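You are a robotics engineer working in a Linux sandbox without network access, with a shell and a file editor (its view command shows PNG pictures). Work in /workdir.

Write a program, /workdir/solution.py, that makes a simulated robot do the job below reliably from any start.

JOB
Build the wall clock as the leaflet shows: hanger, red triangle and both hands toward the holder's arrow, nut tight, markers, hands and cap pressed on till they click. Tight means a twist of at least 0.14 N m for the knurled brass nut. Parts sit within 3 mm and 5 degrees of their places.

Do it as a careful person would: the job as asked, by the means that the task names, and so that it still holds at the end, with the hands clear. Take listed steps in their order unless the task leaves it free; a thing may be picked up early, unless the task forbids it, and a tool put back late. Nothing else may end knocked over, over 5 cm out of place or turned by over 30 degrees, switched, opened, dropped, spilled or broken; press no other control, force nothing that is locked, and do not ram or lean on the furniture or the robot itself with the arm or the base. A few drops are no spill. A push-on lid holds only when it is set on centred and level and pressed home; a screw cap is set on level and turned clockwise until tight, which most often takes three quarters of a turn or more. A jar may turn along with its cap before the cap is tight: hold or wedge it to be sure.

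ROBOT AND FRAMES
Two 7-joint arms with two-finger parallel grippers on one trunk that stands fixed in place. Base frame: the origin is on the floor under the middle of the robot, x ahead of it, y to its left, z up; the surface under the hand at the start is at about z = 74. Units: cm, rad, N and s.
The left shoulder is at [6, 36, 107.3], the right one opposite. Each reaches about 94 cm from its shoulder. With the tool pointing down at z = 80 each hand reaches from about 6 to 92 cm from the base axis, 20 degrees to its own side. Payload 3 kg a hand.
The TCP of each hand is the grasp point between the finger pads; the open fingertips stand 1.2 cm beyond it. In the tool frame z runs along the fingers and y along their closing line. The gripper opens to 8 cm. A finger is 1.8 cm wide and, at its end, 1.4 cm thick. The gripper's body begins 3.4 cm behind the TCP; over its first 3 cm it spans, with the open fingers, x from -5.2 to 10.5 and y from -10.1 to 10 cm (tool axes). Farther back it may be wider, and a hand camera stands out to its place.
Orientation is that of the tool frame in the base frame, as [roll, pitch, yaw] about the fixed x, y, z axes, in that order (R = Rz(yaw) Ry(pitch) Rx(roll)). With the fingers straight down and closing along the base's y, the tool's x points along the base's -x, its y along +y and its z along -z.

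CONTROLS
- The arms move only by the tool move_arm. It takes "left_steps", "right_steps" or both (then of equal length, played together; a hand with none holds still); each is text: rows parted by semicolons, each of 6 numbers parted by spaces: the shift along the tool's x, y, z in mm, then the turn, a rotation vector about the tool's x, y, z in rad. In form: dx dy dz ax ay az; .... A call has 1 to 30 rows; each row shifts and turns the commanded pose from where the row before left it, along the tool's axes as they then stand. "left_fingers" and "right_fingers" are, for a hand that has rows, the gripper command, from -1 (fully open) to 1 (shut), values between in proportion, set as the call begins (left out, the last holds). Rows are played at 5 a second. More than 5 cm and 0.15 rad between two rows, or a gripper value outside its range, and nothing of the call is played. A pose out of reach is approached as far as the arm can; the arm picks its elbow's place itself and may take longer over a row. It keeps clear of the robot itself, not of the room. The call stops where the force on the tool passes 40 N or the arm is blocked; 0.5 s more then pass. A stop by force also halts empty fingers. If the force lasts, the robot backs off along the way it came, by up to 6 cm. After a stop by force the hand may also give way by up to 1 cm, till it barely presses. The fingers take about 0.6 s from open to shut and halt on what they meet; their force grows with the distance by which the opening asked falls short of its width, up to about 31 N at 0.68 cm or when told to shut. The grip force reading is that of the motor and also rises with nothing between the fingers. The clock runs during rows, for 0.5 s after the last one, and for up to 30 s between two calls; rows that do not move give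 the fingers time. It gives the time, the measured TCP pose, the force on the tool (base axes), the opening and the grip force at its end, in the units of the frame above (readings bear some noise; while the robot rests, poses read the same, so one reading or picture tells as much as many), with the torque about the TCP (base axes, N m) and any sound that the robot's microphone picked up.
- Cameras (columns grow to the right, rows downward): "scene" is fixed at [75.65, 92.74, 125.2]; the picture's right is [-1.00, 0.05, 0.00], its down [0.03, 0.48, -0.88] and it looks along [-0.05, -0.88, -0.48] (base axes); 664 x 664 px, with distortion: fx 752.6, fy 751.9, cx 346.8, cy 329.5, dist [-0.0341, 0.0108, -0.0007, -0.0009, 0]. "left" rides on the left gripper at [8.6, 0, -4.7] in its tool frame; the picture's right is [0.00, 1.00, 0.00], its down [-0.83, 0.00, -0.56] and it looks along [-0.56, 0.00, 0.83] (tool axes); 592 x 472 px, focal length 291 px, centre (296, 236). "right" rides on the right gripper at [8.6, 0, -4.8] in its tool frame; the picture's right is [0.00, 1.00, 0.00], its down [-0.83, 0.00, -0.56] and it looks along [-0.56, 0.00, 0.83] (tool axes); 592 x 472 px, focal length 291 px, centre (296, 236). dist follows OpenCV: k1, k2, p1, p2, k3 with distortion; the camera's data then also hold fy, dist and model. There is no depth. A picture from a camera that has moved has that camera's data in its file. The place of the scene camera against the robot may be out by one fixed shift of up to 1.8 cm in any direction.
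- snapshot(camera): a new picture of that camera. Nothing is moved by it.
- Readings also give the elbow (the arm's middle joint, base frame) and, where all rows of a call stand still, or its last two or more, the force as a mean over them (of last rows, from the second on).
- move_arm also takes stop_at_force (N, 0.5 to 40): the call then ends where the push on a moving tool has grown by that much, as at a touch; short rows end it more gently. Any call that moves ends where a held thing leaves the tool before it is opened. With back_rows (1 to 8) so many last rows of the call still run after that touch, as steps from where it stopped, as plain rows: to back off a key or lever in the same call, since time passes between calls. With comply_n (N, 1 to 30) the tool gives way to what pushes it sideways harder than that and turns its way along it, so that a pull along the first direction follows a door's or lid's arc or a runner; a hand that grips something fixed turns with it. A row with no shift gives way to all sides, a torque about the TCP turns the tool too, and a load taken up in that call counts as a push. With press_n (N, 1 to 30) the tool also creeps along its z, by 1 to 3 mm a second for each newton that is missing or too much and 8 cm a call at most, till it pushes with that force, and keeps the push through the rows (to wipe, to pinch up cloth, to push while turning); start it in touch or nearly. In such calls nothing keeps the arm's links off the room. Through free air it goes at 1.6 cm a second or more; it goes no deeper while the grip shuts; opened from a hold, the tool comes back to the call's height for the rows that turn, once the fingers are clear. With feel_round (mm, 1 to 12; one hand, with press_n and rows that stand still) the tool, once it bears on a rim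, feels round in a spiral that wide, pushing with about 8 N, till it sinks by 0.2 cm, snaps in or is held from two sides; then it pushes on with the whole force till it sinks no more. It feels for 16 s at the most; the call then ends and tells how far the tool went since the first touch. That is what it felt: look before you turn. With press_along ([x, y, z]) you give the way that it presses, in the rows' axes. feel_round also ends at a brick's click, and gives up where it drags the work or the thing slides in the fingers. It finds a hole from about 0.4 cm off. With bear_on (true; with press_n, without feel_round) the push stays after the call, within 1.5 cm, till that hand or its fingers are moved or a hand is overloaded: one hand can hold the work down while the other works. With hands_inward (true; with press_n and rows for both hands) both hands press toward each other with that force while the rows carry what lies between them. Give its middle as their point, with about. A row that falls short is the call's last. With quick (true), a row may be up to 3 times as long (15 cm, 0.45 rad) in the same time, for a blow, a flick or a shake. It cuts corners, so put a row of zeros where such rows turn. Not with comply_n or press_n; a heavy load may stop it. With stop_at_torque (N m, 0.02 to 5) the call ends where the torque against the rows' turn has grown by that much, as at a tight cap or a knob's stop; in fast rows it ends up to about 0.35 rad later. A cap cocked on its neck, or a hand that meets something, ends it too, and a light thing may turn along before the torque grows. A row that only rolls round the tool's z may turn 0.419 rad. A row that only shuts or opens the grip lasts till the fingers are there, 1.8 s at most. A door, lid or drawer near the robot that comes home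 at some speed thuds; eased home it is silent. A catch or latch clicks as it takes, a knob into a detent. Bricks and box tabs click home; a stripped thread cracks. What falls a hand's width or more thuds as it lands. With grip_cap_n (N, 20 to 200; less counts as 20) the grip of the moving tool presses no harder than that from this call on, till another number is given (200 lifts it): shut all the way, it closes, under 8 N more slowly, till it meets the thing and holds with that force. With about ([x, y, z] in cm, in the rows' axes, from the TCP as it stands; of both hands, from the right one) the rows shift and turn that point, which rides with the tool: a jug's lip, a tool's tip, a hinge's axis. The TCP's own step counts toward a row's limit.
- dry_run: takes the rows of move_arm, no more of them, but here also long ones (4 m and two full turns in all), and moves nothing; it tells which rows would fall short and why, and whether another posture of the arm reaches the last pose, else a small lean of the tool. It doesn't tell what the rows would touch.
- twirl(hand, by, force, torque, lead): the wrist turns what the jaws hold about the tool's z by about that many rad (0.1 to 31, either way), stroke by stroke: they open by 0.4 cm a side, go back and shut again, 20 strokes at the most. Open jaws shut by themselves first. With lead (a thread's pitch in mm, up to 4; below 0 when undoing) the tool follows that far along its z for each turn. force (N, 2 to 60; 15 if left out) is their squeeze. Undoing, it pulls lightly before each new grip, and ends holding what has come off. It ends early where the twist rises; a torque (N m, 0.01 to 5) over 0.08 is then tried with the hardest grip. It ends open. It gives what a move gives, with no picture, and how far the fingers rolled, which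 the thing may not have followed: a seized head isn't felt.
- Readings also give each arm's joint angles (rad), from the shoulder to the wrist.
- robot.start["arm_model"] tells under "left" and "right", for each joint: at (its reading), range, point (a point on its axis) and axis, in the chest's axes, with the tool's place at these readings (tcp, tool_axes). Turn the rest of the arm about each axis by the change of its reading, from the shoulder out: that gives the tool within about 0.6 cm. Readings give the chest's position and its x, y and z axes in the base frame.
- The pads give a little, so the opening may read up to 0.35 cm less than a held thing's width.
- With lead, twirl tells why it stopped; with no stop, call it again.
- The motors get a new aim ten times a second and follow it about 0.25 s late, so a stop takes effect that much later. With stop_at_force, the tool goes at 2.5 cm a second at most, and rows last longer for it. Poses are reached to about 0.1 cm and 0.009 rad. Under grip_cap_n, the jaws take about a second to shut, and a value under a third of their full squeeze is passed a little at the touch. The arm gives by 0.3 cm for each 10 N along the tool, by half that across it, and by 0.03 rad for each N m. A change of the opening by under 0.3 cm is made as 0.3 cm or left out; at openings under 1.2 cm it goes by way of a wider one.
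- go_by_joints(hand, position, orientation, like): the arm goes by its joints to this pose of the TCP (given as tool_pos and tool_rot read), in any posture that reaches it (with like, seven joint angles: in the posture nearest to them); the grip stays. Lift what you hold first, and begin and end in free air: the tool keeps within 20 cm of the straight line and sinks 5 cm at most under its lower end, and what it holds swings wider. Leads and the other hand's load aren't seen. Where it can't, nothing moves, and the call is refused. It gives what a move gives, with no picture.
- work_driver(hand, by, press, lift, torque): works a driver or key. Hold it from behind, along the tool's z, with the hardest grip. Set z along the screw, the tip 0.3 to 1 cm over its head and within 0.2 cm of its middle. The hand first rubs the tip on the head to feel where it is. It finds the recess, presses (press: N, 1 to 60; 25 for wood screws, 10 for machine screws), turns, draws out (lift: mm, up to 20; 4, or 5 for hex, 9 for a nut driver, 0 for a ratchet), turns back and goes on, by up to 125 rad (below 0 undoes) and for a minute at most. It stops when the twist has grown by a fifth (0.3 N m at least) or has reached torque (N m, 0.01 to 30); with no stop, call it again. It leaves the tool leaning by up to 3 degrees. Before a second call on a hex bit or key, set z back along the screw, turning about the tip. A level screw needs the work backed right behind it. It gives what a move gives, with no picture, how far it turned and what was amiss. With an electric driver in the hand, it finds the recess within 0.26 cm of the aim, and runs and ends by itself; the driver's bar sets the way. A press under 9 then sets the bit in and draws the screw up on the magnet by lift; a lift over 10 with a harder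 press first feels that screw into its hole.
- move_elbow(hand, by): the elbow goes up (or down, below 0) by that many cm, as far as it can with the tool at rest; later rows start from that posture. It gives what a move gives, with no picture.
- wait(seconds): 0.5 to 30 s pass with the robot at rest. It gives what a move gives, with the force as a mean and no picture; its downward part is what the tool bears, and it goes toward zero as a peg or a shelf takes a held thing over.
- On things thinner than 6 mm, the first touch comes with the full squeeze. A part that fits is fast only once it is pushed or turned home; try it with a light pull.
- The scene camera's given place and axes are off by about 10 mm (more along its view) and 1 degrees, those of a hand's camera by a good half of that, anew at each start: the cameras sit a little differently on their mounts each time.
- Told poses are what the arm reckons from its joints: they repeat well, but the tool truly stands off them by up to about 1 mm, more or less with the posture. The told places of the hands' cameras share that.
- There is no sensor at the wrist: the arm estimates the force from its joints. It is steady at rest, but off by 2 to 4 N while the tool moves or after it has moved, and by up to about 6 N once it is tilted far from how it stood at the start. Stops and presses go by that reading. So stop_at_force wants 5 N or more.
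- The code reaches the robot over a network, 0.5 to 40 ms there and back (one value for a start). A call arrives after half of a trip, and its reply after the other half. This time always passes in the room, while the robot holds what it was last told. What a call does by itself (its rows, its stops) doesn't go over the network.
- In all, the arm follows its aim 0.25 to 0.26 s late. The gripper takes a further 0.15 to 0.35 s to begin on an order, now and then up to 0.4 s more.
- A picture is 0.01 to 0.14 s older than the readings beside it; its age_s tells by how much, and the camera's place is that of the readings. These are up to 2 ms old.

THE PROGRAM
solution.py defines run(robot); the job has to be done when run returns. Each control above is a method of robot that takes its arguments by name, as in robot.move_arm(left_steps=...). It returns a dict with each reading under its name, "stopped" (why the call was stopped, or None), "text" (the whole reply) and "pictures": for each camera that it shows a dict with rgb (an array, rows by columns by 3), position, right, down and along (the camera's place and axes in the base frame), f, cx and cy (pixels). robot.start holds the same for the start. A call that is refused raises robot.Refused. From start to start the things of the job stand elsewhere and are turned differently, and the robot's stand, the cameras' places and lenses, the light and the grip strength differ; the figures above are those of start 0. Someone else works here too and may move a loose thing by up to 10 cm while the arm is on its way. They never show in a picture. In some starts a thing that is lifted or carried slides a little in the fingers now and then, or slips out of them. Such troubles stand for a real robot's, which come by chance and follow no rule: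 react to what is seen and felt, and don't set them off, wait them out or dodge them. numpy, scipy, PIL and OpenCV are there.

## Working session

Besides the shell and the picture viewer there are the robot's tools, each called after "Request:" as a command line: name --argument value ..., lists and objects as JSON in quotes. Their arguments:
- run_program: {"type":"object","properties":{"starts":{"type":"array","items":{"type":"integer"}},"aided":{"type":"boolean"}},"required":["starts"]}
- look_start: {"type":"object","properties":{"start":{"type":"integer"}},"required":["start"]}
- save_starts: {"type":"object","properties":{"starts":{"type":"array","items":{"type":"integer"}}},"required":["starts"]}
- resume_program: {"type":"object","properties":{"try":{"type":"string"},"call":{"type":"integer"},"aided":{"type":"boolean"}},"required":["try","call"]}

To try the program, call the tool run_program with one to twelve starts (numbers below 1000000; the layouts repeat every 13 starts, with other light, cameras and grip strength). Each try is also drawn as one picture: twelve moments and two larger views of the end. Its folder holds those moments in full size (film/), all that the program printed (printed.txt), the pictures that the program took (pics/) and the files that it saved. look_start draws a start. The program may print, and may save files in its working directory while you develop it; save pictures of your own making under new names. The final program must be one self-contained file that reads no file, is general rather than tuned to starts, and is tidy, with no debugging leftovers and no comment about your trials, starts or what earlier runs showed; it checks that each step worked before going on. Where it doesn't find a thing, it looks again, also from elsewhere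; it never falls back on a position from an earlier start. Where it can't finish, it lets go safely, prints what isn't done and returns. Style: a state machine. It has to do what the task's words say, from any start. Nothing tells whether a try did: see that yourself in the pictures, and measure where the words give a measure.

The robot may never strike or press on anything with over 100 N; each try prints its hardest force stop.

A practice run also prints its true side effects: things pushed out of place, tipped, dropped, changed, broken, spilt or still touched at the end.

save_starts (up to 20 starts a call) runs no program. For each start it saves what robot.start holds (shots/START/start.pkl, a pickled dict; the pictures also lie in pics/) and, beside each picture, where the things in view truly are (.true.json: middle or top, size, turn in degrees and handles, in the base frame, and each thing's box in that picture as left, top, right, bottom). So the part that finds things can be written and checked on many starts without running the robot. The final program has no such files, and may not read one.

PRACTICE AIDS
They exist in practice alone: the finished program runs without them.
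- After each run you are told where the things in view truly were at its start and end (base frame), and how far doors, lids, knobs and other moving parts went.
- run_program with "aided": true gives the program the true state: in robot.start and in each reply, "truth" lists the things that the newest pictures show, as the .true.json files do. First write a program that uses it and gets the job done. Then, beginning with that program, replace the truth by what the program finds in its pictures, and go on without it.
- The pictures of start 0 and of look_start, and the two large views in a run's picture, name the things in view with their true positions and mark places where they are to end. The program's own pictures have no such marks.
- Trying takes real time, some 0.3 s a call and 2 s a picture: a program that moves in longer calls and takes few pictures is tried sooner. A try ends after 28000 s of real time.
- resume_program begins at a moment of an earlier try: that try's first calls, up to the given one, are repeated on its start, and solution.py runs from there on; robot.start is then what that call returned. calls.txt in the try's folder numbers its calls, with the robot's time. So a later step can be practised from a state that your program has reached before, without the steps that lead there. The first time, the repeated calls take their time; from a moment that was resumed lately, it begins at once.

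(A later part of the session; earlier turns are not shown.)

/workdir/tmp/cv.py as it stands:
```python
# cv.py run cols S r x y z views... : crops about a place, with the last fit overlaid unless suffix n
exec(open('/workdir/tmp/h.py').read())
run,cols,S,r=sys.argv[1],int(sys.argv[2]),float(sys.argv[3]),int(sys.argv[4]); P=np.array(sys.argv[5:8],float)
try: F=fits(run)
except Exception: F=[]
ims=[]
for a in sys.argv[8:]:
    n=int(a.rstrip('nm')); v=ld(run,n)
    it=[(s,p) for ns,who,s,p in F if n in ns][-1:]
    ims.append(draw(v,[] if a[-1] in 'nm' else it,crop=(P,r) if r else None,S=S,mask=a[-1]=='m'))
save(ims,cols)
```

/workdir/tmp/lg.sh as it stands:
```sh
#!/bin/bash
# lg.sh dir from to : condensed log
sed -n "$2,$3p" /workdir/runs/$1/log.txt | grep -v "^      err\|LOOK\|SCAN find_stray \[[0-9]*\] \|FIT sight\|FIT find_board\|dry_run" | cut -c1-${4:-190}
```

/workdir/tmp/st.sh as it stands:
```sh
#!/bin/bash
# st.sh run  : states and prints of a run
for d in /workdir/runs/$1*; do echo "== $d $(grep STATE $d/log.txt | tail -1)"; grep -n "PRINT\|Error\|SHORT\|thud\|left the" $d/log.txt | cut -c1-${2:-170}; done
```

```bash
cd /workdir; tmp/st.sh 043 130 | grep -v "does not come tight" | grep -n "==\|INJECT\|SKIP\|Error" | cut -c1-130; a=$(grep -n "INJECT red" runs/043_start13/log.txt | cut -d: -f1); tmp/lg.sh 043_start13 $a $((a+150)) 170 | grep -v "marker\|go_by\|SCAN"
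```

```text
1:== /workdir/runs/043_start13 STATE recover red spacer call 335 t 650.4
2:102:PRINT INJECT movement 4 17 [78.52 34.38  3.05 -0.27  0.15 54.38]
4:183:PRINT INJECT red spacer 13 17 [ 75.09  10.51   9.04   0.08   0.39 -72.87]
17:== /workdir/runs/043_start17 STATE lay_down white marker call 1156 t 2200.9
18:92:PRINT INJECT movement 6 19 [80.54 33.93  8.1   0.04 -0.13 36.54]
20:181:PRINT INJECT red spacer 2 17 [ 79.52  -8.04   2.99  -0.27  -0.32 -79.2 ]
22:348:PRINT INJECT washer 10 20 [ 77.16  -0.31   3.45   0.47  -0.23 -66.72]
24:428:PRINT INJECT nut 7 24 [ 79.71 -11.6    2.99   0.27   0.03 -72.49]
26:678:PRINT INJECT gold marker 14 19 [ 75.72   9.76   6.18   0.19   0.17 -67.22]
29:810:PRINT INJECT gold marker 6 17 [ 69.37   1.27   5.13  -0.32   0.21 -77.93]
31:1207:PRINT INJECT white marker 13 24 [ 70.84   3.69   7.18  -0.18  -0.36 -71.14]
33:1362:PRINT INJECT white marker 2 22 [ 65.09 -12.13   3.76  -0.09   0.08 -85.01]
35:1488:PRINT INJECT white marker 14 26 [ 70.94   1.67   6.08  -0.24   0.38 -71.52]
38:== /workdir/runs/043_start20 STATE recover tightening the nut call 4794 t 6349.2
39:96:PRINT INJECT movement 9 17 [78.81 26.1   4.24 -0.11  0.22 40.84]
41:186:PRINT INJECT red spacer 15 16 [ 72.9   14.85   9.57  -0.17   0.23 -67.48]
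43:395:PRINT INJECT washer 4 19 [ 83.26  -7.03   3.05  -0.42   0.02 -83.61]
47:552:PRINT INJECT nut 5 24 [ 83.02 -15.06   3.06  -0.01  -0.24 -79.97]
50:== /workdir/runs/043_start22 STATE recover minute hand call 1591 t 3093.8
51:102:PRINT INJECT movement 17 19 [73.68 16.71  4.26  0.04 -0.12  6.66]
53:186:PRINT INJECT red spacer 4 18 [ 80.26  -5.52   2.98  -0.14   0.06 -96.23]
56:381:PRINT INJECT washer 3 21 [ 80.07 -12.89   3.09   0.     0.   -97.62]
60:521:PRINT INJECT nut 20 24 [ 74.13  10.08   8.19   0.05   0.03 -72.21]
62:738:PRINT INJECT gold marker 15 19 [ 76.79  11.5    6.17   0.22   0.1  -65.72]
80:1048:PRINT INJECT gold marker 8 17 [ 71.24   4.58   6.12  -0.62  -0.06 -82.18]
82:1303:PRINT INJECT white marker 9 24 [ 66.5   -1.49   3.7   -0.09   0.06 -77.49]
84:1429:PRINT INJECT white marker 16 23 [ 73.    11.9    9.43  -0.34  -0.12 -65.55]
89:1693:PRINT INJECT white marker 22 26 [ 74.72  16.82   9.16  -0.37   0.1  -60.52]
93:2166:PRINT INJECT hour hand 10 17 [ 74.5    5.55   6.49  -0.23   0.04 -39.62]
95:2259:PRINT INJECT minute hand 17 22 [ 73.42   8.12   8.56   0.07   0.1  -19.76]
106:2950:PRINT SKIPPED minute hand
108:== /workdir/runs/043_start25 STATE recover red spacer call 417 t 794.4
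109:102:PRINT INJECT movement 13 17 [74.91 19.84  4.35 -0.03  0.05 14.47]
111:186:PRINT INJECT red spacer 17 18 [ 73.17  14.96   9.59   0.22   0.16 -68.41]
PRINT INJECT red spacer 13 17 [ 75.09  10.51   9.04   0.08   0.39 -72.87]
   #116 r 4 [75.   10.52 10.  ] F [ 3.  -2.8 -0.8] tz 0.18 op 3.84 0.1 right=0.05
PRINT red spacer: injected drop
STATE recover red spacer call 116 t 208.6
   #117 r 7 [73.97  9.85 17.22] F [ 2.  -1.4 -0.8] tz 0.17 op 3.84 0.1
STATE find_part red spacer call 117 t 210.6
   #118 r 12 [ 61.39 -10.1   35.12] F [ 2.4 -1.7  1.9] tz 0.0 op 7.98 0.1 right=-1.0
   MOVED red rubber spacer [73.6, 8.5, 75.1] 10.0 180
   #121 r 5 [ 58.86 -66.    24.02] F [ 2.4 -0.8  1.4] tz 0.07 op 7.98 0.1
   #122 l 18 [67.89 13.09 17.2 ] F [-0.4 -0.8  0.8] tz 0.05 op 7.98 0.1 left=-1.0
   #124 l 6 [69.47 10.14 10.92] F [0.4 1.2 0.7] tz -0.12 op 7.98 0.0 left=-1.0
   #126 l 14 [74.05  8.76 10.81] F [ 0.5  1.  -0.1] tz -0.03 op 7.98 0.1 left=-1.0
   MEAS [43, 44] [73.59  8.49  0.9   0.    0.    0.  ] d [ 0.02 -0.    0.    0.    0.    0.  ] 0.93 T spacer [73.6, 8.5, 75.1] 10.0 180
   GRASP left [73.59  8.49  2.25 60.   20.05 -0.  ] lean after 0.35 w 2.8 4.1 [0. 0. 2.] cpu 0.7
STATE pick_part red spacer call 128 t 227.7
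   #129 l 11 [73.59  8.42  7.2 ] F [1.  1.3 0.7] tz -0.01 op 4.07 0.0 left=-0.02
   FIT pick_part [45] [73.6   8.51  0.9   0.    0.    0.  ] d [0.   0.01 0.   0.   0.   0.  ] 0.89 T spacer [73.6, 8.5, 75.1] 10.0 180
   #131 l 5 [73.62  8.57  4.19] F [-0.1  1.   1. ] tz -0.09 op 4.07 0.0
   FIT pick_part [45, 46] [73.58  8.5   0.92  0.    0.    0.  ] d [-0.02 -0.    0.02  0.    0.    0.  ] 0.93 T spacer [73.6, 8.5, 75.1] 10.0 180
   #133 l 5 [73.56  8.51  2.64] F [0.4 0.1 0.9] tz 0.06 op 4.07 0.0 stop_at_force=12
   #134 l 5 [73.57  8.5   2.34] F [0.6 0.1 3.7] tz 0.15 op 4.07 0.1 stop_at_force=5
   #135 l 8 [73.58  8.48  2.33] F [ 1.1 -0.1  3.5] tz 0.17 op 2.53 8.6 grip_cap_n=200 left=0.4
   #136 l 4 [73.57  8.51  4.23] F [ 0.5 -0.9 -0.3] tz -0.09 op 2.53 7.8
STATE carry_part red spacer call 136 t 239.9
   #138 l 17 [73.06 15.02 11.07] F [1.1 1.3 0.3] tz -0.28 op 2.53 7.3
   MOVED red rubber spacer [73.1, 15.0, 84.1] -68.0 172
   MEAS [47] [ 72.93  15.2    9.66   9.28  -0.81 -77.56] d [-0.15  0.18  0.    9.26 -0.68  0.  ] 0.78 T spacer [73.1, 15.0, 84.1] -68.0 172
   #140 l 4 [73.06 14.89  9.52] F [ 1.8  0.1 -0.3] tz 0.13 op 2.53 7.8
   MOVED red rubber spacer [73.1, 14.9, 82.5] -69.0 172
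   MEAS [48] [ 73.    15.02   8.11   8.67  -2.77 -77.8 ] d [ 0.02 -0.03  0.    0.    0.    0.  ] 0.76 T spacer [73.1, 14.9, 82.5] -69.0 172
   #142 l 3 [73.53 14.87  9.28] F [1.6 0.1 0.5] tz 0.0 op 2.53 8.3
STATE fit_part red spacer call 142 t 246.6
   #143 l 30 [73.64 14.82  5.74] F [ 0.8 -0.4  1.3] tz 0.07 op 2.53 7.4 stop_at_force=6
   #144 l 10 [73.7  14.77  4.66] F [0.4 0.7 0.8] tz 0.09 op 2.3 0.0 stop_at_force=6 STOP stopped in row 10 (left hand): the held thing left the tool; the commanded pose i
PRINT red spacer: the red spacer is not in the fingers
STATE recover red spacer call 144 t 255.4
   #145 l 4 [73.7  14.8   8.64] F [ 0.7  0.  -1.2] tz -0.11 op 2.3 0.0
STATE check_part red spacer call 145 t 256.8
   MOVED red rubber spacer [73.7, 14.4, 78.2] 164.0 84
   FIT find_on_seat [49] [73.05 15.21  3.    1.22  1.36  0.01] d [-0.01  0.01  0.1   1.22  1.36  0.  ] 0.33 T spacer [73.7, 14.4, 78.2] 164.0 84
   #147 l 6 [68.66 16.42 11.15] F [-0.3 -0.1  0.6] tz 0.11 op 8.0 0.0 left=-1.0
   #149 l 13 [73.8  15.55 12.14] F [-0.6  0.   0.9] tz -0.14 op 8.0 0.1 left=-1.0
   FIT find_on_seat [50, 51] [73.03 15.1   2.77  0.4  -0.73  0.01] d [-0.04 -0.04 -0.13  0.4  -0.73  0.  ] 0.39 T spacer [73.7, 14.4, 78.2] 164.0 84
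PRINT red spacer: the red spacer is not on its seat
STATE recover red spacer call 150 t 261.9
STATE find_part red spacer call 150 t 261.9
   #151 l 19 [59.03 66.08 23.88] F [ 0.5 -0.1 -0.4] tz -0.19 op 8.0 0.0
   #152 r 19 [ 61.36 -10.06  35.1 ] F [ 2.4 -3.7 -0.7] tz 0.18 op 7.98 0.1 right=-1.0
   #155 r 5 [ 58.88 -65.91  23.91] F [ 2.3 -1.2 -0.7] tz -0.04 op 7.98 0.1
   #156 l 17 [65.84 17.34 17.13] F [-0.3 -0.2  0.1] tz -0.03 op 8.0 0.0 left=-1.0
   #158 l 13 [75.03 19.37 16.66] F [-0.8  1.4  0.4] tz -0.04 op 8.0 0.0 left=-1.0
   #160 l 14 [69.19 15.27 10.18] F [-0.8  0.1  0.1] tz -0.1 op 8.0 0.1 left=-1.0
   #162 l 14 [73.73 14.22 11.27] F [ 0.3  1.1 -0.6] tz 0.01 op 8.0 0.1 left=-1.0
   #164 l 13 [66.47 17.1  17.16] F [0.1 0.1 0.8] tz 0.04 op 8.0 0.0 left=-1.0
   #166 l 6 [69.9  15.93 10.15] F [-0.3  0.1 -0.5] tz -0.12 op 8.0 0.1 left=-1.0
   #168 l 13 [74.59 14.93 11.34] F [ 1.6 -1.  -1.6] tz 0.07 op 8.0 0.1 left=-1.0
   #170 l 19 [58.92 65.95 23.88] F [-0.5  1.1 -0.5] tz 0.01 op 8.0 0.1
   #171 r 17 [ 73.19 -18.51  17.29] F [ 3.8 -2.3 -0.9] tz 0.03 op 7.98 0.0 right=-1.0
   #173 r 17 [ 58.93 -65.96  24.01] F [ 1.5 -0.2  2.1] tz 0.04 op 7.98 0.1
   #174 l 19 [55.44  7.74 17.18] F [-0.1 -0.3 -0.3] tz -0.08 op 8.0 0.0 left=-1.0
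   #176 l 9 [75.05  6.83 17.16] F [-0.5  1.4  1. ] tz -0.15 op 8.0 0.0 left=-1.0
   #178 l 20 [58.94 66.06 23.76] F [ 0.7  0.4 -1.2] tz -0.09 op 8.0 0.1
   #179 r 16 [ 54.92 -20.29  17.12] F [ 2.5 -2.9  1.1] tz 0.22 op 7.98 0.0 right=-1.0
   #181 r 9 [ 74.64 -19.71  17.17] F [ 2.2 -2.1 -1.2] tz 0.06 op 7.98 0.0 right=-1.0
   #183 r 17 [ 58.56 -65.87  23.84] F [ 2.8 -1.1 -0.1] tz 0.08 op 7.98 0.0
   #184 l 14 [54.81 27.33 17.13] F [-1.3  1.3  0.8] tz -0.04 op 8.0 0.1 left=-1.0
   #186 l 9 [74.55 26.88 17.16] F [1.2 1.6 2.3] tz -0.03 op 8.0 0.1 left=-1.0
   #188 l 8 [69.45 15.2  10.12] F [-0.3  0.9 -0.2] tz 0.11 op 8.0 0.1 left=-1.0
   #190 l 14 [70.45 14.98 11.82] F [-0.8  0.5  1.8] tz -0.23 op 8.0 0.1 left=-1.0 Q [ 0.6  0.9 -0.4  1.3 -2.8 -0.6  0. ] SHORT left hand out of reach, approached as far a
PRINT red spacer: the left arm fell short
STATE recover red spacer call 190 t 346.3
   #191 l 7 [68.73 15.22 16.2 ] F [ 0.6  0.5 -0.1] tz -0.11 op 8.0 0.1 Q [ 0.6  0.8 -0.4  1.4 -2.8 -0.6  0. ] SHORT left hand out of reach, approached as far as the arm c
STATE find_part red spacer call 191 t 347.8
   #192 l 3 [68.57 15.3  17.37] F [-0.2 -0.2  1.4] tz 0.03 op 8.0 0.2 Q [ 0.6  0.7 -0.4  1.4 -2.8 -0.6  0. ] SHORT left hand out of reach, approached as far as the arm ca
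   #194 l 5 [59.   65.99 23.94] F [2.9 0.3 0.5] tz -0.03 op 8.0 0.1
   #195 r 19 [61.38 -9.91 34.96] F [ 3.7 -1.4 -0.2] tz 0.03 op 7.98 0.0 right=-1.0
   #198 r 5 [ 58.82 -66.08  23.95] F [ 1.  -1.5 -0.4] tz 0.19 op 7.98 0.0
   #199 l 17 [66.05 17.41 16.93] F [1.3 1.9 0.7] tz -0.22 op 8.0 0.1 left=-1.0
   #201 l 14 [75.05 19.34 16.77] F [-0.3 -0.4 -0.5] tz -0.21 op 8.0 0.0 left=-1.0
   #203 l 14 [69.08 15.35 10.08] F [-0.1 -0.2 -0.2] tz 0.08 op 8.0 0.0 left=-1.0
   #205 l 13 [73.74 14.21 11.32] F [ 0.7  1.3 -1.6] tz -0.02 op 8.0 0.1 left=-1.0
   #207 l 13 [66.47 17.07 17.23] F [1.5 0.  0.2] tz -0.19 op 8.0 0.0 left=-1.0
   #209 l 17 [59.05 66.11 23.8 ] F [ 0.   0.1 -0.3] tz 0.0 op 8.0 0.0
   #210 r 17 [ 73.26 -18.49  17.28] F [ 2.7 -2.7  0.8] tz 0.13 op 7.98 0.1 right=-1.0
   #212 r 17 [ 58.87 -66.03  24.01] F [ 2.1 -0.1  0.6] tz 0.2 op 7.98 0.1
   #213 l 19 [55.33  7.72 17.22] F [0.9 1.4 1.4] tz -0.24 op 8.0 0.1 left=-1.0
   #215 l 9 [75.12  6.91 17.25] F [-0.5  1.7  0.9] tz -0.21 op 8.0 0.1 left=-1.0
   #217 l 20 [59.05 66.09 23.78] F [ 1.1 -0.3  0. ] tz -0.1 op 8.0 0.1
   #218 r 16 [ 54.9  -20.23  17.33] F [ 2.4 -2.7 -0.5] tz 0.1 op 7.98 0.1 right=-1.0
   #220 r 9 [ 74.6  -19.66  17.17] F [ 2.3 -1.6 -0.2] tz 0.09 op 7.98 0.0 right=-1.0
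```

```bash
cd /workdir; grep "FIT sight" runs/043_start13/log.txt | head -8 | cut -c1-170; a=$(grep -n "INJECT red" runs/043_start25/log.txt | cut -d: -f1); tmp/lg.sh 043_start25 $a $((a+260)) 150 | grep -v "marker\|go_by\|SCAN\|left=-1.0\|right=-1.0\| r [0-9]* \[ 5\| l [0-9]* \[5" | head -75
```

```text
   FIT sight [35] [74.25 14.98  0.86  0.    0.    0.01] d [-0.03 -0.01 -0.01  0.    0.    0.  ] 0.97 T movement [74.3, 15.0, 81.1] -91.0 0
   FIT sight [36] [74.26 14.99  0.89  0.    0.    0.01] d [0.01 0.01 0.02 0.   0.   0.  ] 0.98 T movement [74.2, 14.9, 79.5] -91.0 0
   FIT sight [47] [73.04 15.05  0.9   0.    0.   -0.83] d [ 0.03  0.01  0.    0.    0.   -0.62] 0.63 T spacer [73.1, 15.0, 84.1] -68.0 172
   FIT sight [48] [73.45 14.98  0.9   0.    0.    0.77] d [ 0.41 -0.07  0.    0.    0.    1.6 ] 0.50 T spacer [73.1, 14.9, 82.5] -69.0 172
   FIT sight [49] [72.99 15.08  0.9   0.    0.    0.45] d [-0.46  0.1   0.    0.    0.   -0.32] 0.56 T spacer [73.7, 14.4, 78.2] 164.0 84
   FIT sight [50] [72.95 15.08  0.9   0.    0.    0.01] d [-0.04 -0.    0.    0.    0.   -0.44] 1.00 T spacer [73.7, 14.4, 78.2] 164.0 84
PRINT INJECT red spacer 17 18 [ 73.17  14.96   9.59   0.22   0.16 -68.41]
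   #116 r 4 [73.18 15.14 10.82] F [-0.1 -0.5 -3.4] tz 0.0 op 3.8 0.0 right=0.05
PRINT red spacer: injected drop
STATE recover red spacer call 116 t 215.5
   #117 r 4 [73.12 15.14 14.85] F [ 0.9  0.1 -2.9] tz -0.05 op 3.8 0.0
STATE check_part red spacer call 117 t 216.8
   MOVED red rubber spacer [75.2, 20.8, 75.1] 61.0 0
   FIT find_on_seat [41] [72.86 14.68  3.08  0.63 -1.6  -0.03] d [-0.07 -0.01  0.18  0.63 -1.6   0.  ] 0.31 T movement [74.3, 14.9, 78.3] -90.0 0
   FIT find_on_seat [42, 43] [73.04 14.75  2.7  -1.84  1.96 -0.03] d [ 0.1   0.05 -0.21 -1.84  1.96  0.  ] 0.24 T movement [74.3, 14.9, 78.3] -90.0 0
PRINT red spacer: the red spacer is not on its seat
STATE recover red spacer call 122 t 222.5
STATE find_part red spacer call 122 t 222.5
   MEAS [46, 47] [75.22 20.77  0.9   0.    0.    0.  ] d [0.01 0.02 0.   0.   0.   0.  ] 0.97 T spacer [75.2, 20.8, 75.1] 61.0 0
   GRASP left [ 75.22  20.77   2.2  120.     8.02  -0.  ] lean after 0.14 w 2.8 4.1 [0. 0. 2.] cpu 0.6
STATE pick_part red spacer call 133 t 239.8
   #134 l 17 [75.24 20.78  7.22] F [ 1.4 -0.3 -0.3] tz 0.05 op 4.1 0.2 left=-0.02
   FIT pick_part [48] [75.2  20.76  0.91  0.    0.    0.  ] d [-0.02 -0.01  0.01  0.    0.    0.  ] 0.95 T spacer [75.2, 20.8, 75.1] 61.0 0
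   #136 l 5 [75.22 20.78  4.21] F [ 2.  -1.  -1.5] tz 0.21 op 4.1 0.0
   FIT pick_part [48, 49] [75.19 20.77  0.9   0.    0.    0.  ] d [-0.01  0.01 -0.    0.    0.    0.  ] 0.95 T spacer [75.2, 20.8, 75.1] 61.0 0
   #138 l 6 [75.23 20.76  3.04] F [ 0.4 -1.  -0.5] tz 0.09 op 4.1 0.1 stop_at_force=12 STOP stopped in row 6 (left hand): the force on the tool change
PRINT red spacer: the left arm was stopped: stopped in row 6 (left hand): the force on the tool changed by as much as was asked; the commanded pose no
STATE recover red spacer call 138 t 248.1
   #139 l 7 [75.48 20.31 10.46] F [ 1.7 -0.4 -1.4] tz 0.01 op 4.1 0.1
STATE find_part red spacer call 139 t 250.0
   MEAS [52, 53] [75.21 20.79  0.9   0.    0.    0.  ] d [ 0.02 -0.01  0.    0.    0.    0.  ] 0.97 T spacer [75.2, 20.8, 75.1] 61.0 0
   GRASP left [ 75.21  20.79   2.2  120.     8.02  -0.  ] lean after 0.14 w 2.8 4.1 [0. 0. 2.] cpu 0.7
STATE pick_part red spacer call 151 t 273.9
   #152 l 17 [75.18 20.77  7.25] F [ 2.  -1.  -1.8] tz 0.2 op 4.1 0.1 left=-0.02
   FIT pick_part [54] [75.21 20.76  0.91  0.    0.    0.  ] d [-0.   -0.03  0.01  0.    0.    0.  ] 0.95 T spacer [75.2, 20.8, 75.1] 61.0 0
   #154 l 5 [75.19 20.77  4.17] F [ 2.1 -0.7 -0.9] tz 0.16 op 4.1 0.1
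   FIT pick_part [54, 55] [75.2  20.77  0.91  0.    0.    0.  ] d [-0.01  0.    0.01  0.    0.    0.  ] 0.96 T spacer [75.2, 20.8, 75.1] 61.0 0
   #156 l 5 [75.31 20.75  3.03] F [-1.8  0.7  8.7] tz 0.09 op 4.13 0.8 stop_at_force=12
   #157 l 5 [75.32 20.77  3.03] F [-0.5 -0.1 -0.6] tz 0.2 op 4.1 0.1 stop_at_force=5 STOP stopped in row 3 (left hand): the force on the tool changed 
   #158 l 3 [75.3  20.74  3.06] F [-0.3 -2.  -0.6] tz 0.26 op 4.1 0.1
   #159 l 8 [75.3  20.74  3.06] F [-0.3 -2.1 -0.7] tz 0.24 op 2.4 0.0 grip_cap_n=200 left=0.4
PRINT red spacer: the red spacer is not in the fingers
STATE recover red spacer call 159 t 286.9
   #160 l 7 [75.51 20.33 10.53] F [ 3.1 -0.7 -1.5] tz 0.1 op 2.4 0.2
STATE find_part red spacer call 160 t 288.8
   MEAS [58, 59] [75.2  20.79  0.9   0.    0.    0.  ] d [ 0.01 -0.03  0.    0.    0.    0.  ] 0.97 T spacer [75.2, 20.8, 75.1] 61.0 0
   GRASP left [ 75.2   20.79   2.23 225.   -12.03  -0.  ] lean after -0.21 w 2.8 4.1 [0. 0. 2.] cpu 0.6
STATE pick_part red spacer call 172 t 314.6
   #173 l 30 [75.1  20.8   9.42] F [ 1.4  0.7 -1.8] tz 0.14 op 4.1 0.1 left=-0.02
   #174 l 3 [75.11 20.76  7.12] F [ 0.  -1.8 -0.3] tz 0.24 op 4.1 0.0 left=-0.02
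   FIT pick_part [60] [75.23 20.76  0.89  0.    0.    0.  ] d [ 0.03 -0.03 -0.01  0.    0.    0.  ] 0.99 T spacer [75.2, 20.8, 75.1] 61.0 0
   #176 l 4 [75.27 20.74  4.19] F [ 0.6 -0.6  0.8] tz 0.04 op 4.1 0.0
   FIT pick_part [60, 61] [75.23 20.75  0.91  0.    0.    0.  ] d [-0.   -0.    0.01  0.    0.    0.  ] 0.97 T spacer [75.2, 20.8, 75.1] 61.0 0
   #178 l 5 [75.26 20.77  3.06] F [-1.2  1.3  9.8] tz 0.11 op 4.06 0.0 stop_at_force=12
   #179 l 5 [75.29 20.8   3.05] F [-0.3  1.  -0.4] tz 0.08 op 4.09 0.0 stop_at_force=5 STOP stopped in row 5 (left hand): the force on the tool change
   #180 l 3 [75.3  20.78  3.14] F [-0.1  0.8 -1.3] tz 0.07 op 4.1 0.1
   #181 l 8 [75.3  20.78  3.14] F [-0.2  0.8 -1.2] tz 0.06 op 2.4 0.1 grip_cap_n=200 left=0.4
PRINT red spacer: the red spacer is not in the fingers
STATE recover red spacer call 181 t 331.4
   #182 l 7 [74.83 20.32 10.55] F [ 0.5 -2.   0.3] tz 0.18 op 2.4 0.0
STATE find_part red spacer call 182 t 333.4
   MEAS [64, 65] [75.21 20.76  0.9   0.    0.    0.  ] d [0.02 0.03 0.   0.   0.   0.  ] 0.98 T spacer [75.2, 20.8, 75.1] 61.0 0
   GRASP left [ 75.21  20.76   2.23 225.   -12.03  -0.  ] lean after -0.21 w 2.8 4.1 [0. 0. 2.] cpu 0.7
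STATE pick_part red spacer call 195 t 361.2
   #196 l 30 [75.23 20.79  9.52] F [ 0.8 -1.3  0.7] tz 0.18 op 4.1 0.0 left=-0.02
   #197 l 3 [75.28 20.75  7.07] F [ 2.8 -1.9  0.8] tz 0.23 op 4.1 0.1 left=-0.02
   FIT pick_part [66] [75.24 20.78  0.9   0.    0.    0.  ] d [ 0.03  0.01 -0.    0.    0.    0.  ] 0.99 T spacer [75.2, 20.8, 75.1] 61.0 0
   #199 l 4 [75.18 20.74  4.21] F [ 1.6 -2.3 -0.7] tz 0.27 op 4.1 0.0
   FIT pick_part [66, 67] [75.23 20.77  0.92  0.    0.    0.  ] d [-0.01 -0.    0.02  0.    0.    0.  ] 0.97 T spacer [75.2, 20.8, 75.1] 61.0 0
   #201 l 6 [75.24 20.76  3.06] F [0.  0.1 0.5] tz 0.11 op 4.1 0.1 stop_at_force=12 STOP stopped in row 6 (left hand): the force on the tool changed b
PRINT red spacer: the left arm was stopped: stopped in row 6 (left hand): the force on the tool changed by as much as was asked; the commanded pose no
STATE recover red spacer call 201 t 373.2
   #202 l 7 [74.74 20.29 10.44] F [ 0.7 -1.7 -0.2] tz -0.02 op 4.1 0.1
STATE find_part red spacer call 202 t 375.2
   MEAS [70, 71] [75.2  20.78  0.9   0.    0.    0.  ] d [-0.01  0.01  0.    0.    0.    0.  ] 0.97 T spacer [75.2, 20.8, 75.1] 61.0 0
   GRASP left [ 75.2   20.78   2.2  120.     8.02  -0.  ] lean after 0.14 w 2.8 4.1 [0. 0. 2.] cpu 0.7
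STATE pick_part red spacer call 215 t 404.2
   #216 l 17 [75.22 20.79  7.19] F [ 1.7 -0.7 -0.3] tz 0.25 op 4.1 0.0 left=-0.02
   FIT pick_part [72] [75.18 20.77  0.9   0.    0.    0.  ] d [-0.03 -0.01  0.    0.    0.    0.  ] 0.93 T spacer [75.2, 20.8, 75.1] 61.0 0
   #218 l 5 [75.22 20.78  4.23] F [ 2.3 -0.6 -0.6] tz 0.26 op 4.1 0.0
   FIT pick_part [72, 73] [75.19 20.78  0.92  0.    0.    0.  ] d [0.01 0.01 0.02 0.   0.   0.  ] 0.95 T spacer [75.2, 20.8, 75.1] 61.0 0
```

```bash
cd /workdir; python tmp/cv.py 43.25 2 420 6 74.5 19.5 1.2 46n 47n 48n 60n; cat tmp/h.py | head -60
```

```text
import glob,pickle,sys,time,types
import numpy as np, cv2
np.set_printoptions(precision=3,suppress=True,linewidth=170)
NF=globals().get('NF',9)
SRC=''.join(open(f).read() for f in sorted(glob.glob('/workdir/src/p*.py'))[:NF])
exec(compile(SRC,'clock','exec'))
def old(f,white=None,mount=np.zeros(6)):
    d=pickle.load(open(f,'rb')); h=d['cam']; L=d['last']
    if white is None: white=table_colour(d['pic']['rgb'])
    v=View(d['pic'],None,L[h+'_opening'],white,mount); v.truth={t['name']:t for t in d.get('truth',[])}; v.white=white; v.d=d
    return v
def draw(v,items,crop=None,S=2,mask=False,gain=1.):
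    im=np.clip(v.rgb*130*gain,0,255)
    if mask: im=im*(0.6+.4*v.free[...,None])+[0,60,0]*(1-v.free[...,None])
    im=cv2.resize(im.astype(np.uint8),None,fx=S,fy=S,interpolation=cv2.INTER_CUBIC)
    for sh,p in items:
        _,px,_=visible_outline(v,sh,p)
        for q in px: cv2.circle(im,tuple(np.round(((q+.5)*S-.5)*4).astype(int)),4,(0,255,0),-1,cv2.LINE_AA,2)
    if crop is not None:
        c=(v.project(crop[0][:3])*S).astype(int); r=int(crop[1]*S); im=cv2.copyMakeBorder(im,2000,2000,2000,2000,0)[2000+c[1]-r:2000+c[1]+r,2000+c[0]-r:2000+c[0]+r]
    return im
def save(ims,cols,f='/workdir/tmp/a.png'):
    H=max(i.shape[0] for i in ims);W=max(i.shape[1] for i in ims); rows=(len(ims)+cols-1)//cols
    M=np.zeros((rows*H,cols*W,3),np.uint8)
    for k,i in enumerate(ims): M[k//cols*H:k//cols*H+i.shape[0],k%cols*W:k%cols*W+i.shape[1]]=i
    cv2.imwrite(f,M[...,::-1])
def rdir(run):
    a=str(run).split('.'); return sorted(glob.glob('/workdir/runs/%03d_%s'%(int(a[0]),'start'+a[1] if a[1:] else '*')))[0]
def ld(run,n):
    d=pickle.load(open(rdir(run)+'/v%03d.pkl'%n,'rb'))
    v=View.__new__(View); v.__dict__.update(d); v.rgb=cv2.imdecode(d['rgb'],1)[...,::-1].astype(np.float32)/v.white; v.offset=(v.told_eye-v.hand[:3])@hand_axes(*v.hand[3:]); v.free=v._beside_fingers(); return v
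def fits(run):
    out=[]
    for ns,who,sd,p in pickle.load(open(rdir(run)+'/fits.pkl','rb')):
        s=Shape(); s.__dict__.update(sd); out.append((ns,who,s,p))
    return out
def deg(p): return np.r_[p[:3],np.degrees(p[3:])]
def pfit(views,make,par,pose,spread,pspread,reach=(3,2,1.5,1.5),frozen=False):
    """fit shape parameters as well"""
    par=np.array(par,float); pose=np.array(pose,float); sp=np.r_[spread,pspread]; lo=sp>0; x0=np.r_[pose,par]; x=x0.copy()
    for r in reach:
        S=[]; sh=make(*x[6:])
        for v in views:
            axes=thing_axes(x[:6]); eye=(v.eye-x[:3])@axes
            pts,tan=sh.outline(eye); px,n=v.across(on(x[:6],pts),tan@axes.T); ok=v.sees(px)
            e,f=v.edges(px,n,r,sh.tint); S.append((v,eye,ok&f,e,n,len(pts)))
        def res(c):
            x[lo]=x0[lo]+c*sp[lo]; sh=make(*x[6:]); o=[]
            for v,eye,ok,e,n,L in S:
                pts,_=sh.outline(eye)
                o.append(((v.project(on(x[:6],pts))-e)*n).sum(1)[ok] if len(pts)==L else np.zeros(ok.sum()))
            return np.r_[softened(np.concatenate(o),0.7),c]
        R=least_squares(res,(x-x0)[lo]/sp[lo]); m=res(R.x)
    return x[:6],x[6:],np.sqrt((m**2).mean()),len(m)
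def state(run,call=None,view=None):
    """the pickled job at a call (or the last one before a view was taken)"""
    import io,re
    if view is not None:
        for l in open(rdir(run)+'/log.txt'):
            m=re.match(r'STATE.* call (\d+)',l)Traceback (most recent call last):
  File "/workdir/tmp/cv.py", line 10, in <module>
    ims.append(draw(v,[] if a[-1] in 'nm' else it,crop=(P,r) if r else None,S=S,mask=a[-1]=='m'))
               ~~~~^^^^^^^^^^^^^^^^^^^^^^^^^^^^^^^^^^^^^^^^^^^^^^^^^^^^^^^^^^^^^^^^^^^^^^^^^^^^^
  File "<string>", line 15, in draw
cv2.error: OpenCV(4.12.0) /io/opencv/modules/core/src/alloc.cpp:73: error: (-4:Insufficient memory) Failed to allocate 147871180800 bytes in function 'OutOfMemoryError'
```

View /workdir/tmp/a.png

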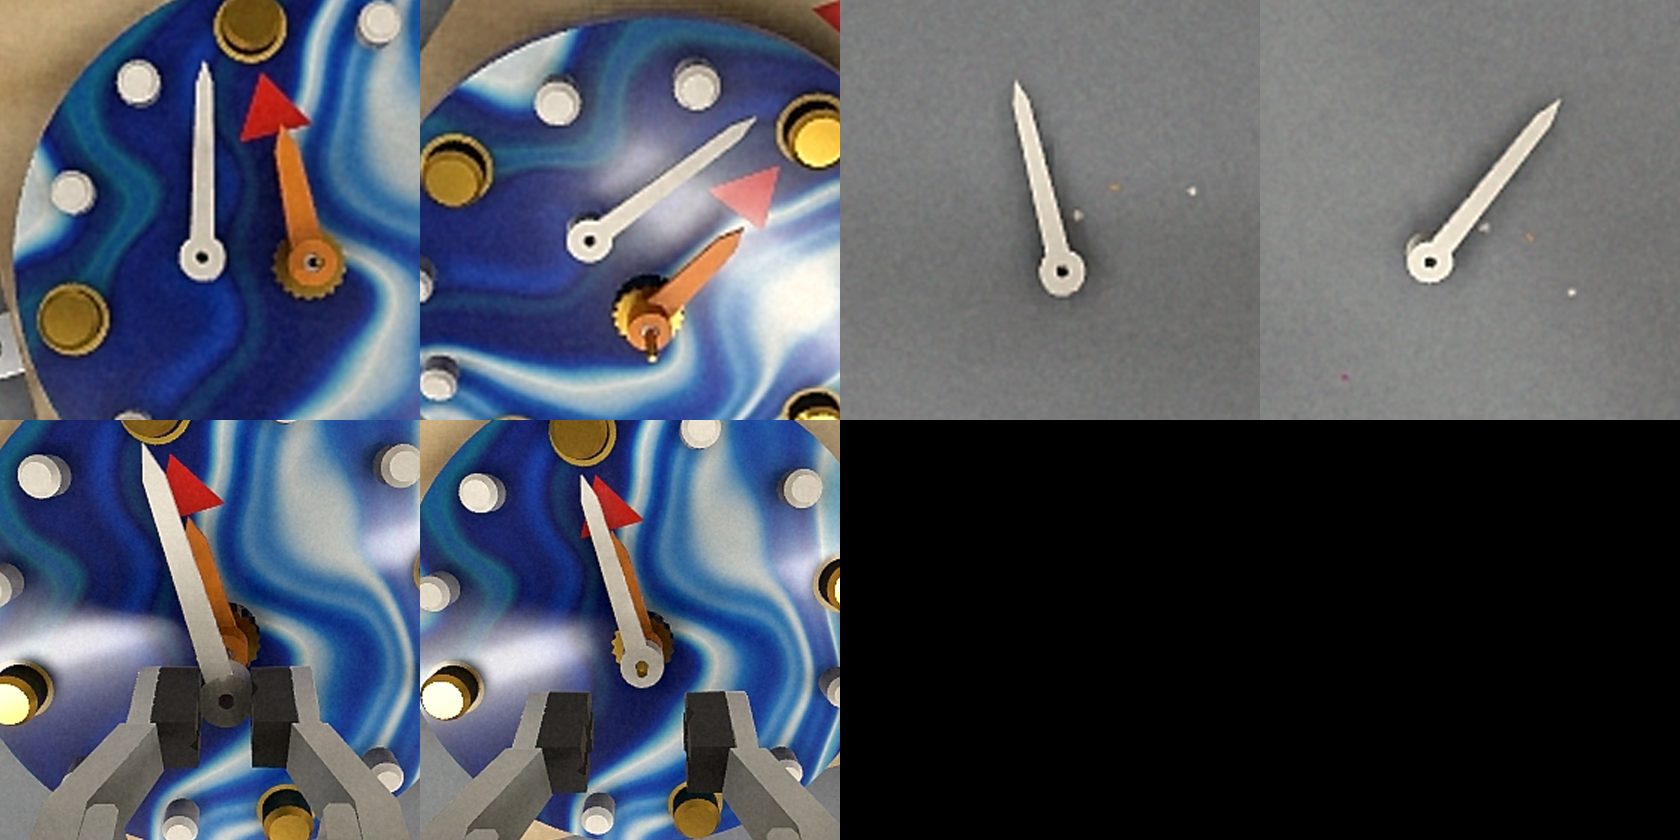

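```bash
cd /workdir; python tmp/cv.py 43.25 3 2 110 74.5 19.5 1.2 46n 47n 60n; grep -n "LOOK v04[6789]" runs/043_start25/log.txt
```

```text
216:   LOOK v046 left [ 70.9   21.71   8.29 -12.38  34.72   0.09]
218:   LOOK v047 left [75.51 21.05  9.42 39.13  0.11  0.21]
225:   LOOK v048 left [ 75.24  20.78   7.26 119.98   7.56   0.32]
228:   LOOK v049 left [ 75.22  20.78   4.25 120.03   8.31   0.09]
```

View /workdir/tmp/a.png

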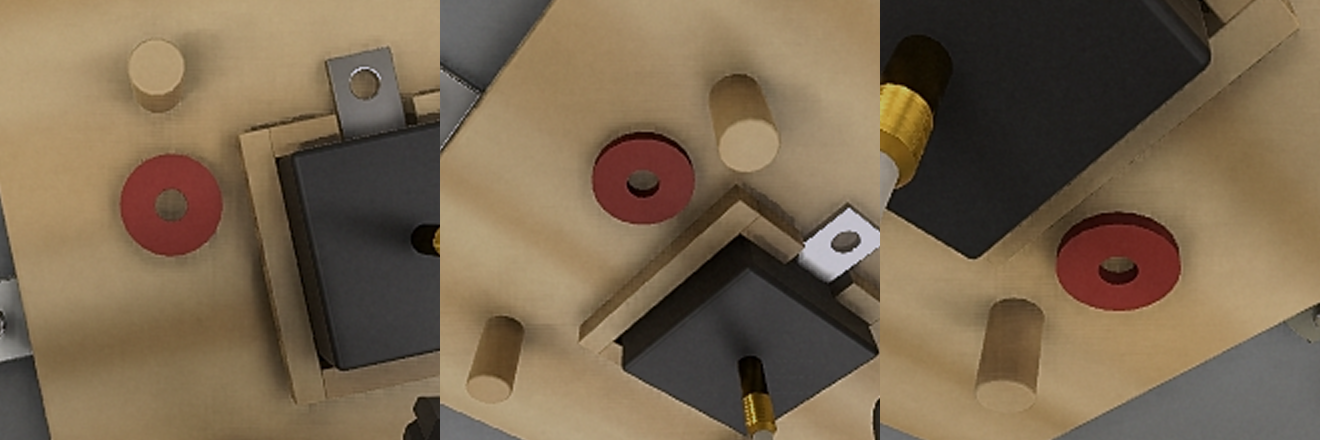

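```bash
cd /workdir; a=$(grep -n "INJECT washer" runs/043_start20/log.txt | cut -d: -f1); tmp/lg.sh 043_start20 $a $((a+300)) 150 | grep -v "marker\|go_by\|SCAN\|left=-1.0\|right=-1.0\| r [0-9]* \[ 5\| l [0-9]* \[5" | awk '/STATE run_down/{s=1} /STATE check_dial/{s=0} !s' | head -120
```

```text
PRINT INJECT washer 4 19 [ 83.26  -7.03   3.05  -0.42   0.02 -83.61]
   #221 r 4 [83.45 -7.1   3.95] F [-0.9  0.4  1.4] tz -0.11 op 3.08 0.0 right=0.22
PRINT washer: injected drop
STATE recover washer call 221 t 386.2
   #222 r 7 [82.35 -7.6  11.23] F [-1.7  0.2  0.6] tz -0.15 op 3.08 0.1
STATE find_part washer call 222 t 388.2
   MOVED steel washer [83.5, -7.3, 75.3] -97.0 24
   MEAS [83, 84] [83.47 -7.26  1.16 16.14  6.97  0.  ] d [ 0.01  0.03  0.26 16.14  6.97  0.  ] 0.84 T washer [83.5, -7.3, 75.3] -97.0 24
   GRASP none
STATE drag_part washer call 231 t 400.5
PRINT washer: the washer can't be reached
STATE recover washer call 231 t 400.5
   #232 r 7 [80.28 -8.75 16.44] F [-0.5 -0.6  1.1] tz -0.01 op 8.0 0.0
STATE find_part washer call 232 t 407.6
   MEAS [87, 88] [83.47 -7.25  1.17 15.62  7.75  0.  ] d [ 0.03 -0.01  0.27 15.62  7.75  0.  ] 0.80 T washer [83.5, -7.3, 75.3] -97.0 24
   GRASP none
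STATE drag_part washer call 241 t 419.7
   #243 r 14 [83.33 -6.48  4.35] F [-0.7 -0.3  0.4] tz 0.02 op 0.0 16.8 right=1.0 grip_cap_n=20
   #244 r 16 [83.28 -6.52  2.85] F [-1.9  0.4  2. ] tz 0.03 op 0.0 17.0 stop_at_force=5 STOP stopped in row 15 (right hand): the force on the tool cha
   #245 r 30 [ 79.84 -12.53   2.14] F [-1.1  2.3  6.8] tz 0.01 op 0.0 17.2 press_n=5
   #246 r 4 [ 79.79 -12.53   6.01] F [-0.5  0.   0. ] tz -0.1 op 0.0 17.3
   #247 r 4 [ 79.79 -12.53   6.02] F [-0.8 -0.1  0.2] tz -0.1 op 2.0 0.1 right=0.5
STATE find_part washer call 247 t 441.0
   MOVED steel washer [82.0, -10.4, 74.9] -95.0 0
   MOVED knurled brass nut [84.8, -20.8, 75.2] -85.0 0
   MEAS [91, 92] [ 82.05 -10.47   0.9    0.     0.     0.  ] d [-0.03  0.02  0.    0.    0.    0.  ] 0.94 T washer [82.0, -10.4, 74.9] -95.0 0
   GRASP right [ 82.05 -10.47   2.25  30.    36.1   -0.  ] lean after 0.63 w 2.1 3.4000000000000004 [0. 0. 2.] cpu 0.7
STATE pick_part washer call 257 t 453.6
   #258 r 16 [ 82.13 -10.52   7.16] F [-1.7  0.8  1.4] tz -0.21 op 3.38 0.0 right=0.15
   FIT pick_part [93] [ 82.   -10.43   0.9    0.     0.     0.  ] d [-0.05  0.04 -0.    0.    0.    0.  ] 0.94 T washer [82.0, -10.4, 74.9] -95.0 0
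   #260 r 5 [ 82.05 -10.49   4.2 ] F [-2.   0.6  3.2] tz 0.11 op 3.38 0.1
   FIT pick_part [93, 94] [ 82.01 -10.44   0.89   0.     0.     0.  ] d [ 0.   -0.01 -0.01  0.    0.    0.  ] 0.91 T washer [82.0, -10.4, 74.9] -95.0 
   #262 r 6 [ 82.1  -10.54   2.87] F [-3.7  1.1  8.7] tz -0.13 op 3.38 0.4 stop_at_force=12
   #263 r 8 [ 82.05 -10.54   2.84] F [-1.8  0.3  3.7] tz -0.18 op 3.38 0.1 stop_at_force=5 STOP stopped in row 4 (right hand): the force on the tool c
   #264 r 8 [ 82.05 -10.58   2.85] F [-1.8  0.   3.3] tz -0.09 op 0.0 17.2 grip_cap_n=200 right=1.0
PRINT washer: the washer is not in the fingers
STATE recover washer call 264 t 465.5
   #265 r 7 [ 80.27 -11.55   9.63] F [-0.8  0.5  1.9] tz 0.08 op 0.0 17.1
STATE find_part washer call 265 t 467.4
   MOVED steel washer [82.9, -11.6, 74.9] -97.0 0
   MOVED knurled brass nut [85.3, -21.8, 75.2] -86.0 0
   MEAS [97, 98] [ 82.89 -11.57   0.9    0.     0.     0.  ] d [0.06 0.04 0.   0.   0.   0.  ] 0.92 T washer [82.9, -11.6, 74.9] -97.0 0
   GRASP right [  82.89  -11.57    2.24 -270.     36.1    -0.  ] lean after 0.63 w 2.1 3.4000000000000004 [0. 0. 2.] cpu 0.7
STATE pick_part washer call 275 t 479.7
   #276 r 30 [ 76.51 -13.74  11.84] F [-2.9 -0.9  1.4] tz -0.16 op 3.39 0.1 right=0.15
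   #277 r 10 [ 82.94 -11.67   7.13] F [-1.5  0.2  2.7] tz -0.15 op 3.39 0.1 right=0.15
   FIT pick_part [99] [ 82.88 -11.59   0.9    0.     0.     0.  ] d [-0.   -0.02 -0.    0.    0.    0.  ] 0.95 T washer [82.9, -11.6, 74.9] -97.0 0
   #279 r 5 [ 82.94 -11.67   4.17] F [-0.8 -0.2  3.3] tz -0.01 op 3.39 0.1
   FIT pick_part [99, 100] [ 82.88 -11.58   0.88   0.     0.     0.  ] d [ 0.    0.01 -0.01  0.    0.    0.  ] 0.95 T washer [82.9, -11.6, 74.9] -97.0
   #281 r 6 [ 82.94 -11.7    2.5 ] F [-2.5  0.2  2.1] tz -0.14 op 3.39 0.1 stop_at_force=12
   #282 r 8 [ 83.04 -11.66   2.24] F [-1.1  0.   2.7] tz 0.03 op 3.39 0.0 stop_at_force=5 STOP stopped in row 7 (right hand): the force on the tool ch
   #283 r 8 [ 82.93 -11.61   2.23] F [-0.7 -0.4  3.1] tz -0.03 op 1.84 21.6 grip_cap_n=200 right=1.0
   #284 r 4 [ 82.94 -11.74   4.22] F [-1.4  0.5  1.2] tz -0.15 op 1.84 21.9
STATE carry_part washer call 284 t 498.8
   #286 r 30 [70.7   1.93  6.63] F [-0.3 -0.6  0.5] tz 0.01 op 1.84 21.5
   #287 r 19 [72.99 14.82 10.87] F [-1.   0.4  2.4] tz -0.03 op 1.84 21.3
   MOVED steel washer [73.2, 15.0, 83.6] -165.0 3
   MEAS [101] [ 73.22  15.03   9.52   2.34  -0.13 -52.86] d [0.32 0.17 0.   2.72 0.22 0.  ] 0.84 T washer [73.2, 15.0, 83.6] -165.0 3
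   #289 r 4 [72.8  14.66  9.51] F [-1.5  1.3  3.5] tz -0.03 op 1.84 21.8
   MOVED steel washer [73.0, 14.9, 82.2] -165.0 2
   MEAS [102] [ 73.    14.85   8.16   1.72   0.84 -52.81] d [-0.   -0.01  0.    0.    0.    0.  ] 0.85 T dial [73.0, 14.9, 77.8] -92.0 0
   #291 r 3 [72.83 14.65  9.3 ] F [-0.7  0.4  2.2] tz 0.09 op 1.84 22.5
STATE fit_part washer call 291 t 512.5
   #292 r 28 [72.84 14.67  6.  ] F [-0.3  1.7  2.4] tz 0.1 op 1.84 22.1 stop_at_force=6
   #293 r 4 [72.85 14.67  6.01] F [-0.5  1.7  2.4] tz 0.07 op 3.04 0.0 right=0.25
   #294 r 5 [72.81 14.64 11.78] F [-1.   0.6  2.3] tz -0.11 op 3.04 0.0
STATE check_part washer call 294 t 521.9
   MOVED steel washer [73.0, 14.9, 78.4] -165.0 0
   FIT find_on_seat [103] [72.99 14.86  4.38 -0.57  0.43 -0.9 ] d [-0.01  0.02  0.01 -0.57  0.43  0.  ] 0.84 T dial [73.0, 14.9, 77.8] -92.0 0
STATE find_part nut call 295 t 521.9
   GRASP right [ 85.19 -21.91   2.38   3.87  20.05  -0.  ] lean after 0.35 w 2.2 3.5 [0. 0. 2.] cpu 0.8
STATE pick_part nut call 296 t 521.9
   #297 r 14 [ 85.38 -21.96   7.16] F [-1.6 -0.1  1.5] tz 0.0 op 3.54 0.1 right=0.12
   FIT pick_part [104] [ 85.22 -21.76   0.86   0.     0.   -86.13] d [ 0.03  0.16 -0.    0.    0.    0.  ] 0.90 T nut [85.3, -21.8, 75.2] -86.0 0
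   #299 r 4 [ 85.24 -21.82   4.28] F [-0.4  0.8  0.4] tz -0.06 op 3.54 0.0
   FIT pick_part [104, 105] [ 85.21 -21.75   0.84   0.     0.   -86.13] d [-0.    0.01 -0.01  0.    0.    0.  ] 0.89 T nut [85.3, -21.8, 75.2] -86.0 0
   #301 r 7 [ 85.27 -21.79   2.23] F [-0.7  1.1  2.6] tz -0.03 op 3.54 0.1 stop_at_force=12
   #302 r 8 [ 85.27 -21.79   2.22] F [-0.6  0.9  2.7] tz -0.01 op 2.08 21.9 grip_cap_n=200 right=1.0
   #303 r 4 [ 85.29 -21.83   4.21] F [-0.2  0.7  0. ] tz -0.09 op 2.08 21.9
STATE carry_part nut call 303 t 533.7
   #304 r 5 [ 83.07 -15.13   4.44] F [-1.4 -1.1  0.4] tz -0.03 op 2.08 22.2
PRINT INJECT nut 5 24 [ 83.02 -15.06   3.06  -0.01  -0.24 -79.97]
   #305 r 4 [ 83.   -15.19   4.44] F [-0.9  0.3  0.2] tz -0.09 op 3.18 0.0 right=0.2
PRINT nut: injected drop
STATE recover nut call 305 t 536.8
   #306 r 7 [ 81.89 -15.39  11.67] F [-0.4  0.2  1.2] tz -0.05 op 3.18 0.0
STATE find_part nut call 306 t 538.7
   MOVED knurled brass nut [83.1, -12.6, 75.2] 65.0 180
   MEAS [108, 109] [ 83.15 -12.63   0.9    0.     0.     0.  ] d [ 0.   -0.01  0.    0.    0.    0.  ] 0.68 T nut [83.1, -12.6, 75.2] 65.0 180
   GRASP right [  83.15  -12.63    2.42 -285.     20.05   -0.  ] lean after 0.35 w 2.2 3.5 [0. 0. 2.] cpu 0.9
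STATE pick_part nut call 316 t 552.5
   #317 r 30 [ 79.36 -13.95  11.67] F [-0.8 -1.4  1.5] tz 0.11 op 3.46 0.0 right=0.12
   #318 r 11 [ 83.12 -12.78   7.34] F [-1.3 -0.6  2.5] tz -0.14 op 3.46 0.0 right=0.12
   FIT pick_part [110] [ 83.13 -12.65   0.89   0.     0.     0.  ] d [-0.02 -0.02 -0.01  0.    0.    0.  ] 0.89 T nut [83.1, -12.6, 75.2] 65.0 180
   #320 r 5 [ 83.18 -12.62   4.29] F [-1.7  0.2  3.5] tz -0.15 op 3.46 0.0
   FIT pick_part [110, 111] [ 83.12 -12.65   0.86   0.     0.     0.  ] d [-0.01 -0.   -0.03  0.    0.    0.  ] 0.84 T nut [83.1, -12.6, 75.2] 65.0 18
   #322 r 7 [ 83.2  -12.75   2.28] F [-1.2  0.   1.7] tz -0.14 op 3.46 0.1 stop_at_force=12
   #323 r 8 [ 83.2  -12.74   2.29] F [-1.2  0.1  1.6] tz -0.13 op 2.05 21.9 grip_cap_n=200 right=1.0
   #324 r 4 [ 83.22 -12.71   4.3 ] F [-0.1 -0.8 -0.2] tz -0.03 op 2.05 22.1
STATE carry_part nut call 324 t 570.4
   #326 r 30 [71.43  1.11  4.42] F [-0.7 -0.3  0. ] tz 0.14 op 2.05 22.2
   #327 r 22 [72.89 14.68 11.06] F [-1.3  0.1  0.1] tz -0.1 op 2.05 22.0
   MOVED knurled brass nut [72.9, 14.7, 84.0] 27.0 180
   MEAS [112] [ 72.9   14.71   9.63  -0.1    0.21 -37.62] d [ 0.06 -0.05  0.    0.    0.    0.  ] 0.84 T nut [72.9, 14.7, 84.0] 27.0 180
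   #329 r 4 [73.05 14.82  9.61] F [-2.   1.   2.9] tz -0.09 op 2.05 21.6
   MOVED knurled brass nut [73.1, 14.9, 82.6] 27.0 180
   MEAS [113] [ 73.04  14.87   8.18   0.22   0.17 -37.65] d [-0.02  0.01  0.    0.    0.    0.  ] 0.87 T dial [73.0, 14.9, 77.8] -92.0 0
   #331 r 3 [73.05 14.84  9.36] F [-0.8  0.4  2.9] tz -0.11 op 2.05 21.9
STATE fit_part nut call 331 t 584.6
   #332 r 27 [73.08 14.86  6.33] F [-2.9 -0.4  3. ] tz -0.07 op 2.05 22.3 stop_at_force=6
   #333 r 4 [73.1  14.83  6.32] F [-2.4 -1.3  2.9] tz -0.12 op 3.15 0.0 right=0.22
   #334 r 5 [73.07 14.8  11.93] F [-1.1  0.3  0.8] tz -0.1 op 3.15 0.0
STATE check_part nut call 334 t 593.8
   MOVED knurled brass nut [73.1, 14.9, 78.9] 27.0 180
   FIT find_on_seat [114] [73.14 14.86  4.88 -0.78  1.59 -0.9 ] d [ 0.09 -0.05 -0.04 -0.78  1.59  0.  ] 0.36 T nut [73.1, 14.9, 78.9] 27.0 180
   FIT find_on_seat [115, 116] [73.14 14.9   4.5   0.42  0.41 -0.91] d [-0.01  0.02 -0.02  0.42  0.41  0.  ] 0.62 T nut [73.1, 14.9, 78.9] 27.0 180
STATE check_dial aligning the dial call 377 t 696.1
   #378 l 6 [73.24 14.87 16.39] F [1.3 0.5 0.7] tz -0.04 op 3.18 0.1
   FIT check_dial [118] [72.96 14.82  4.34 -0.02 -0.01 -0.44] d [-0.03  0.04  0.01 -0.    0.09  1.3 ] 0.95 T dial [73.0, 14.9, 77.8] -90.0 0
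STATE tighten_nut tightening the nut call 379 t 697.8
```

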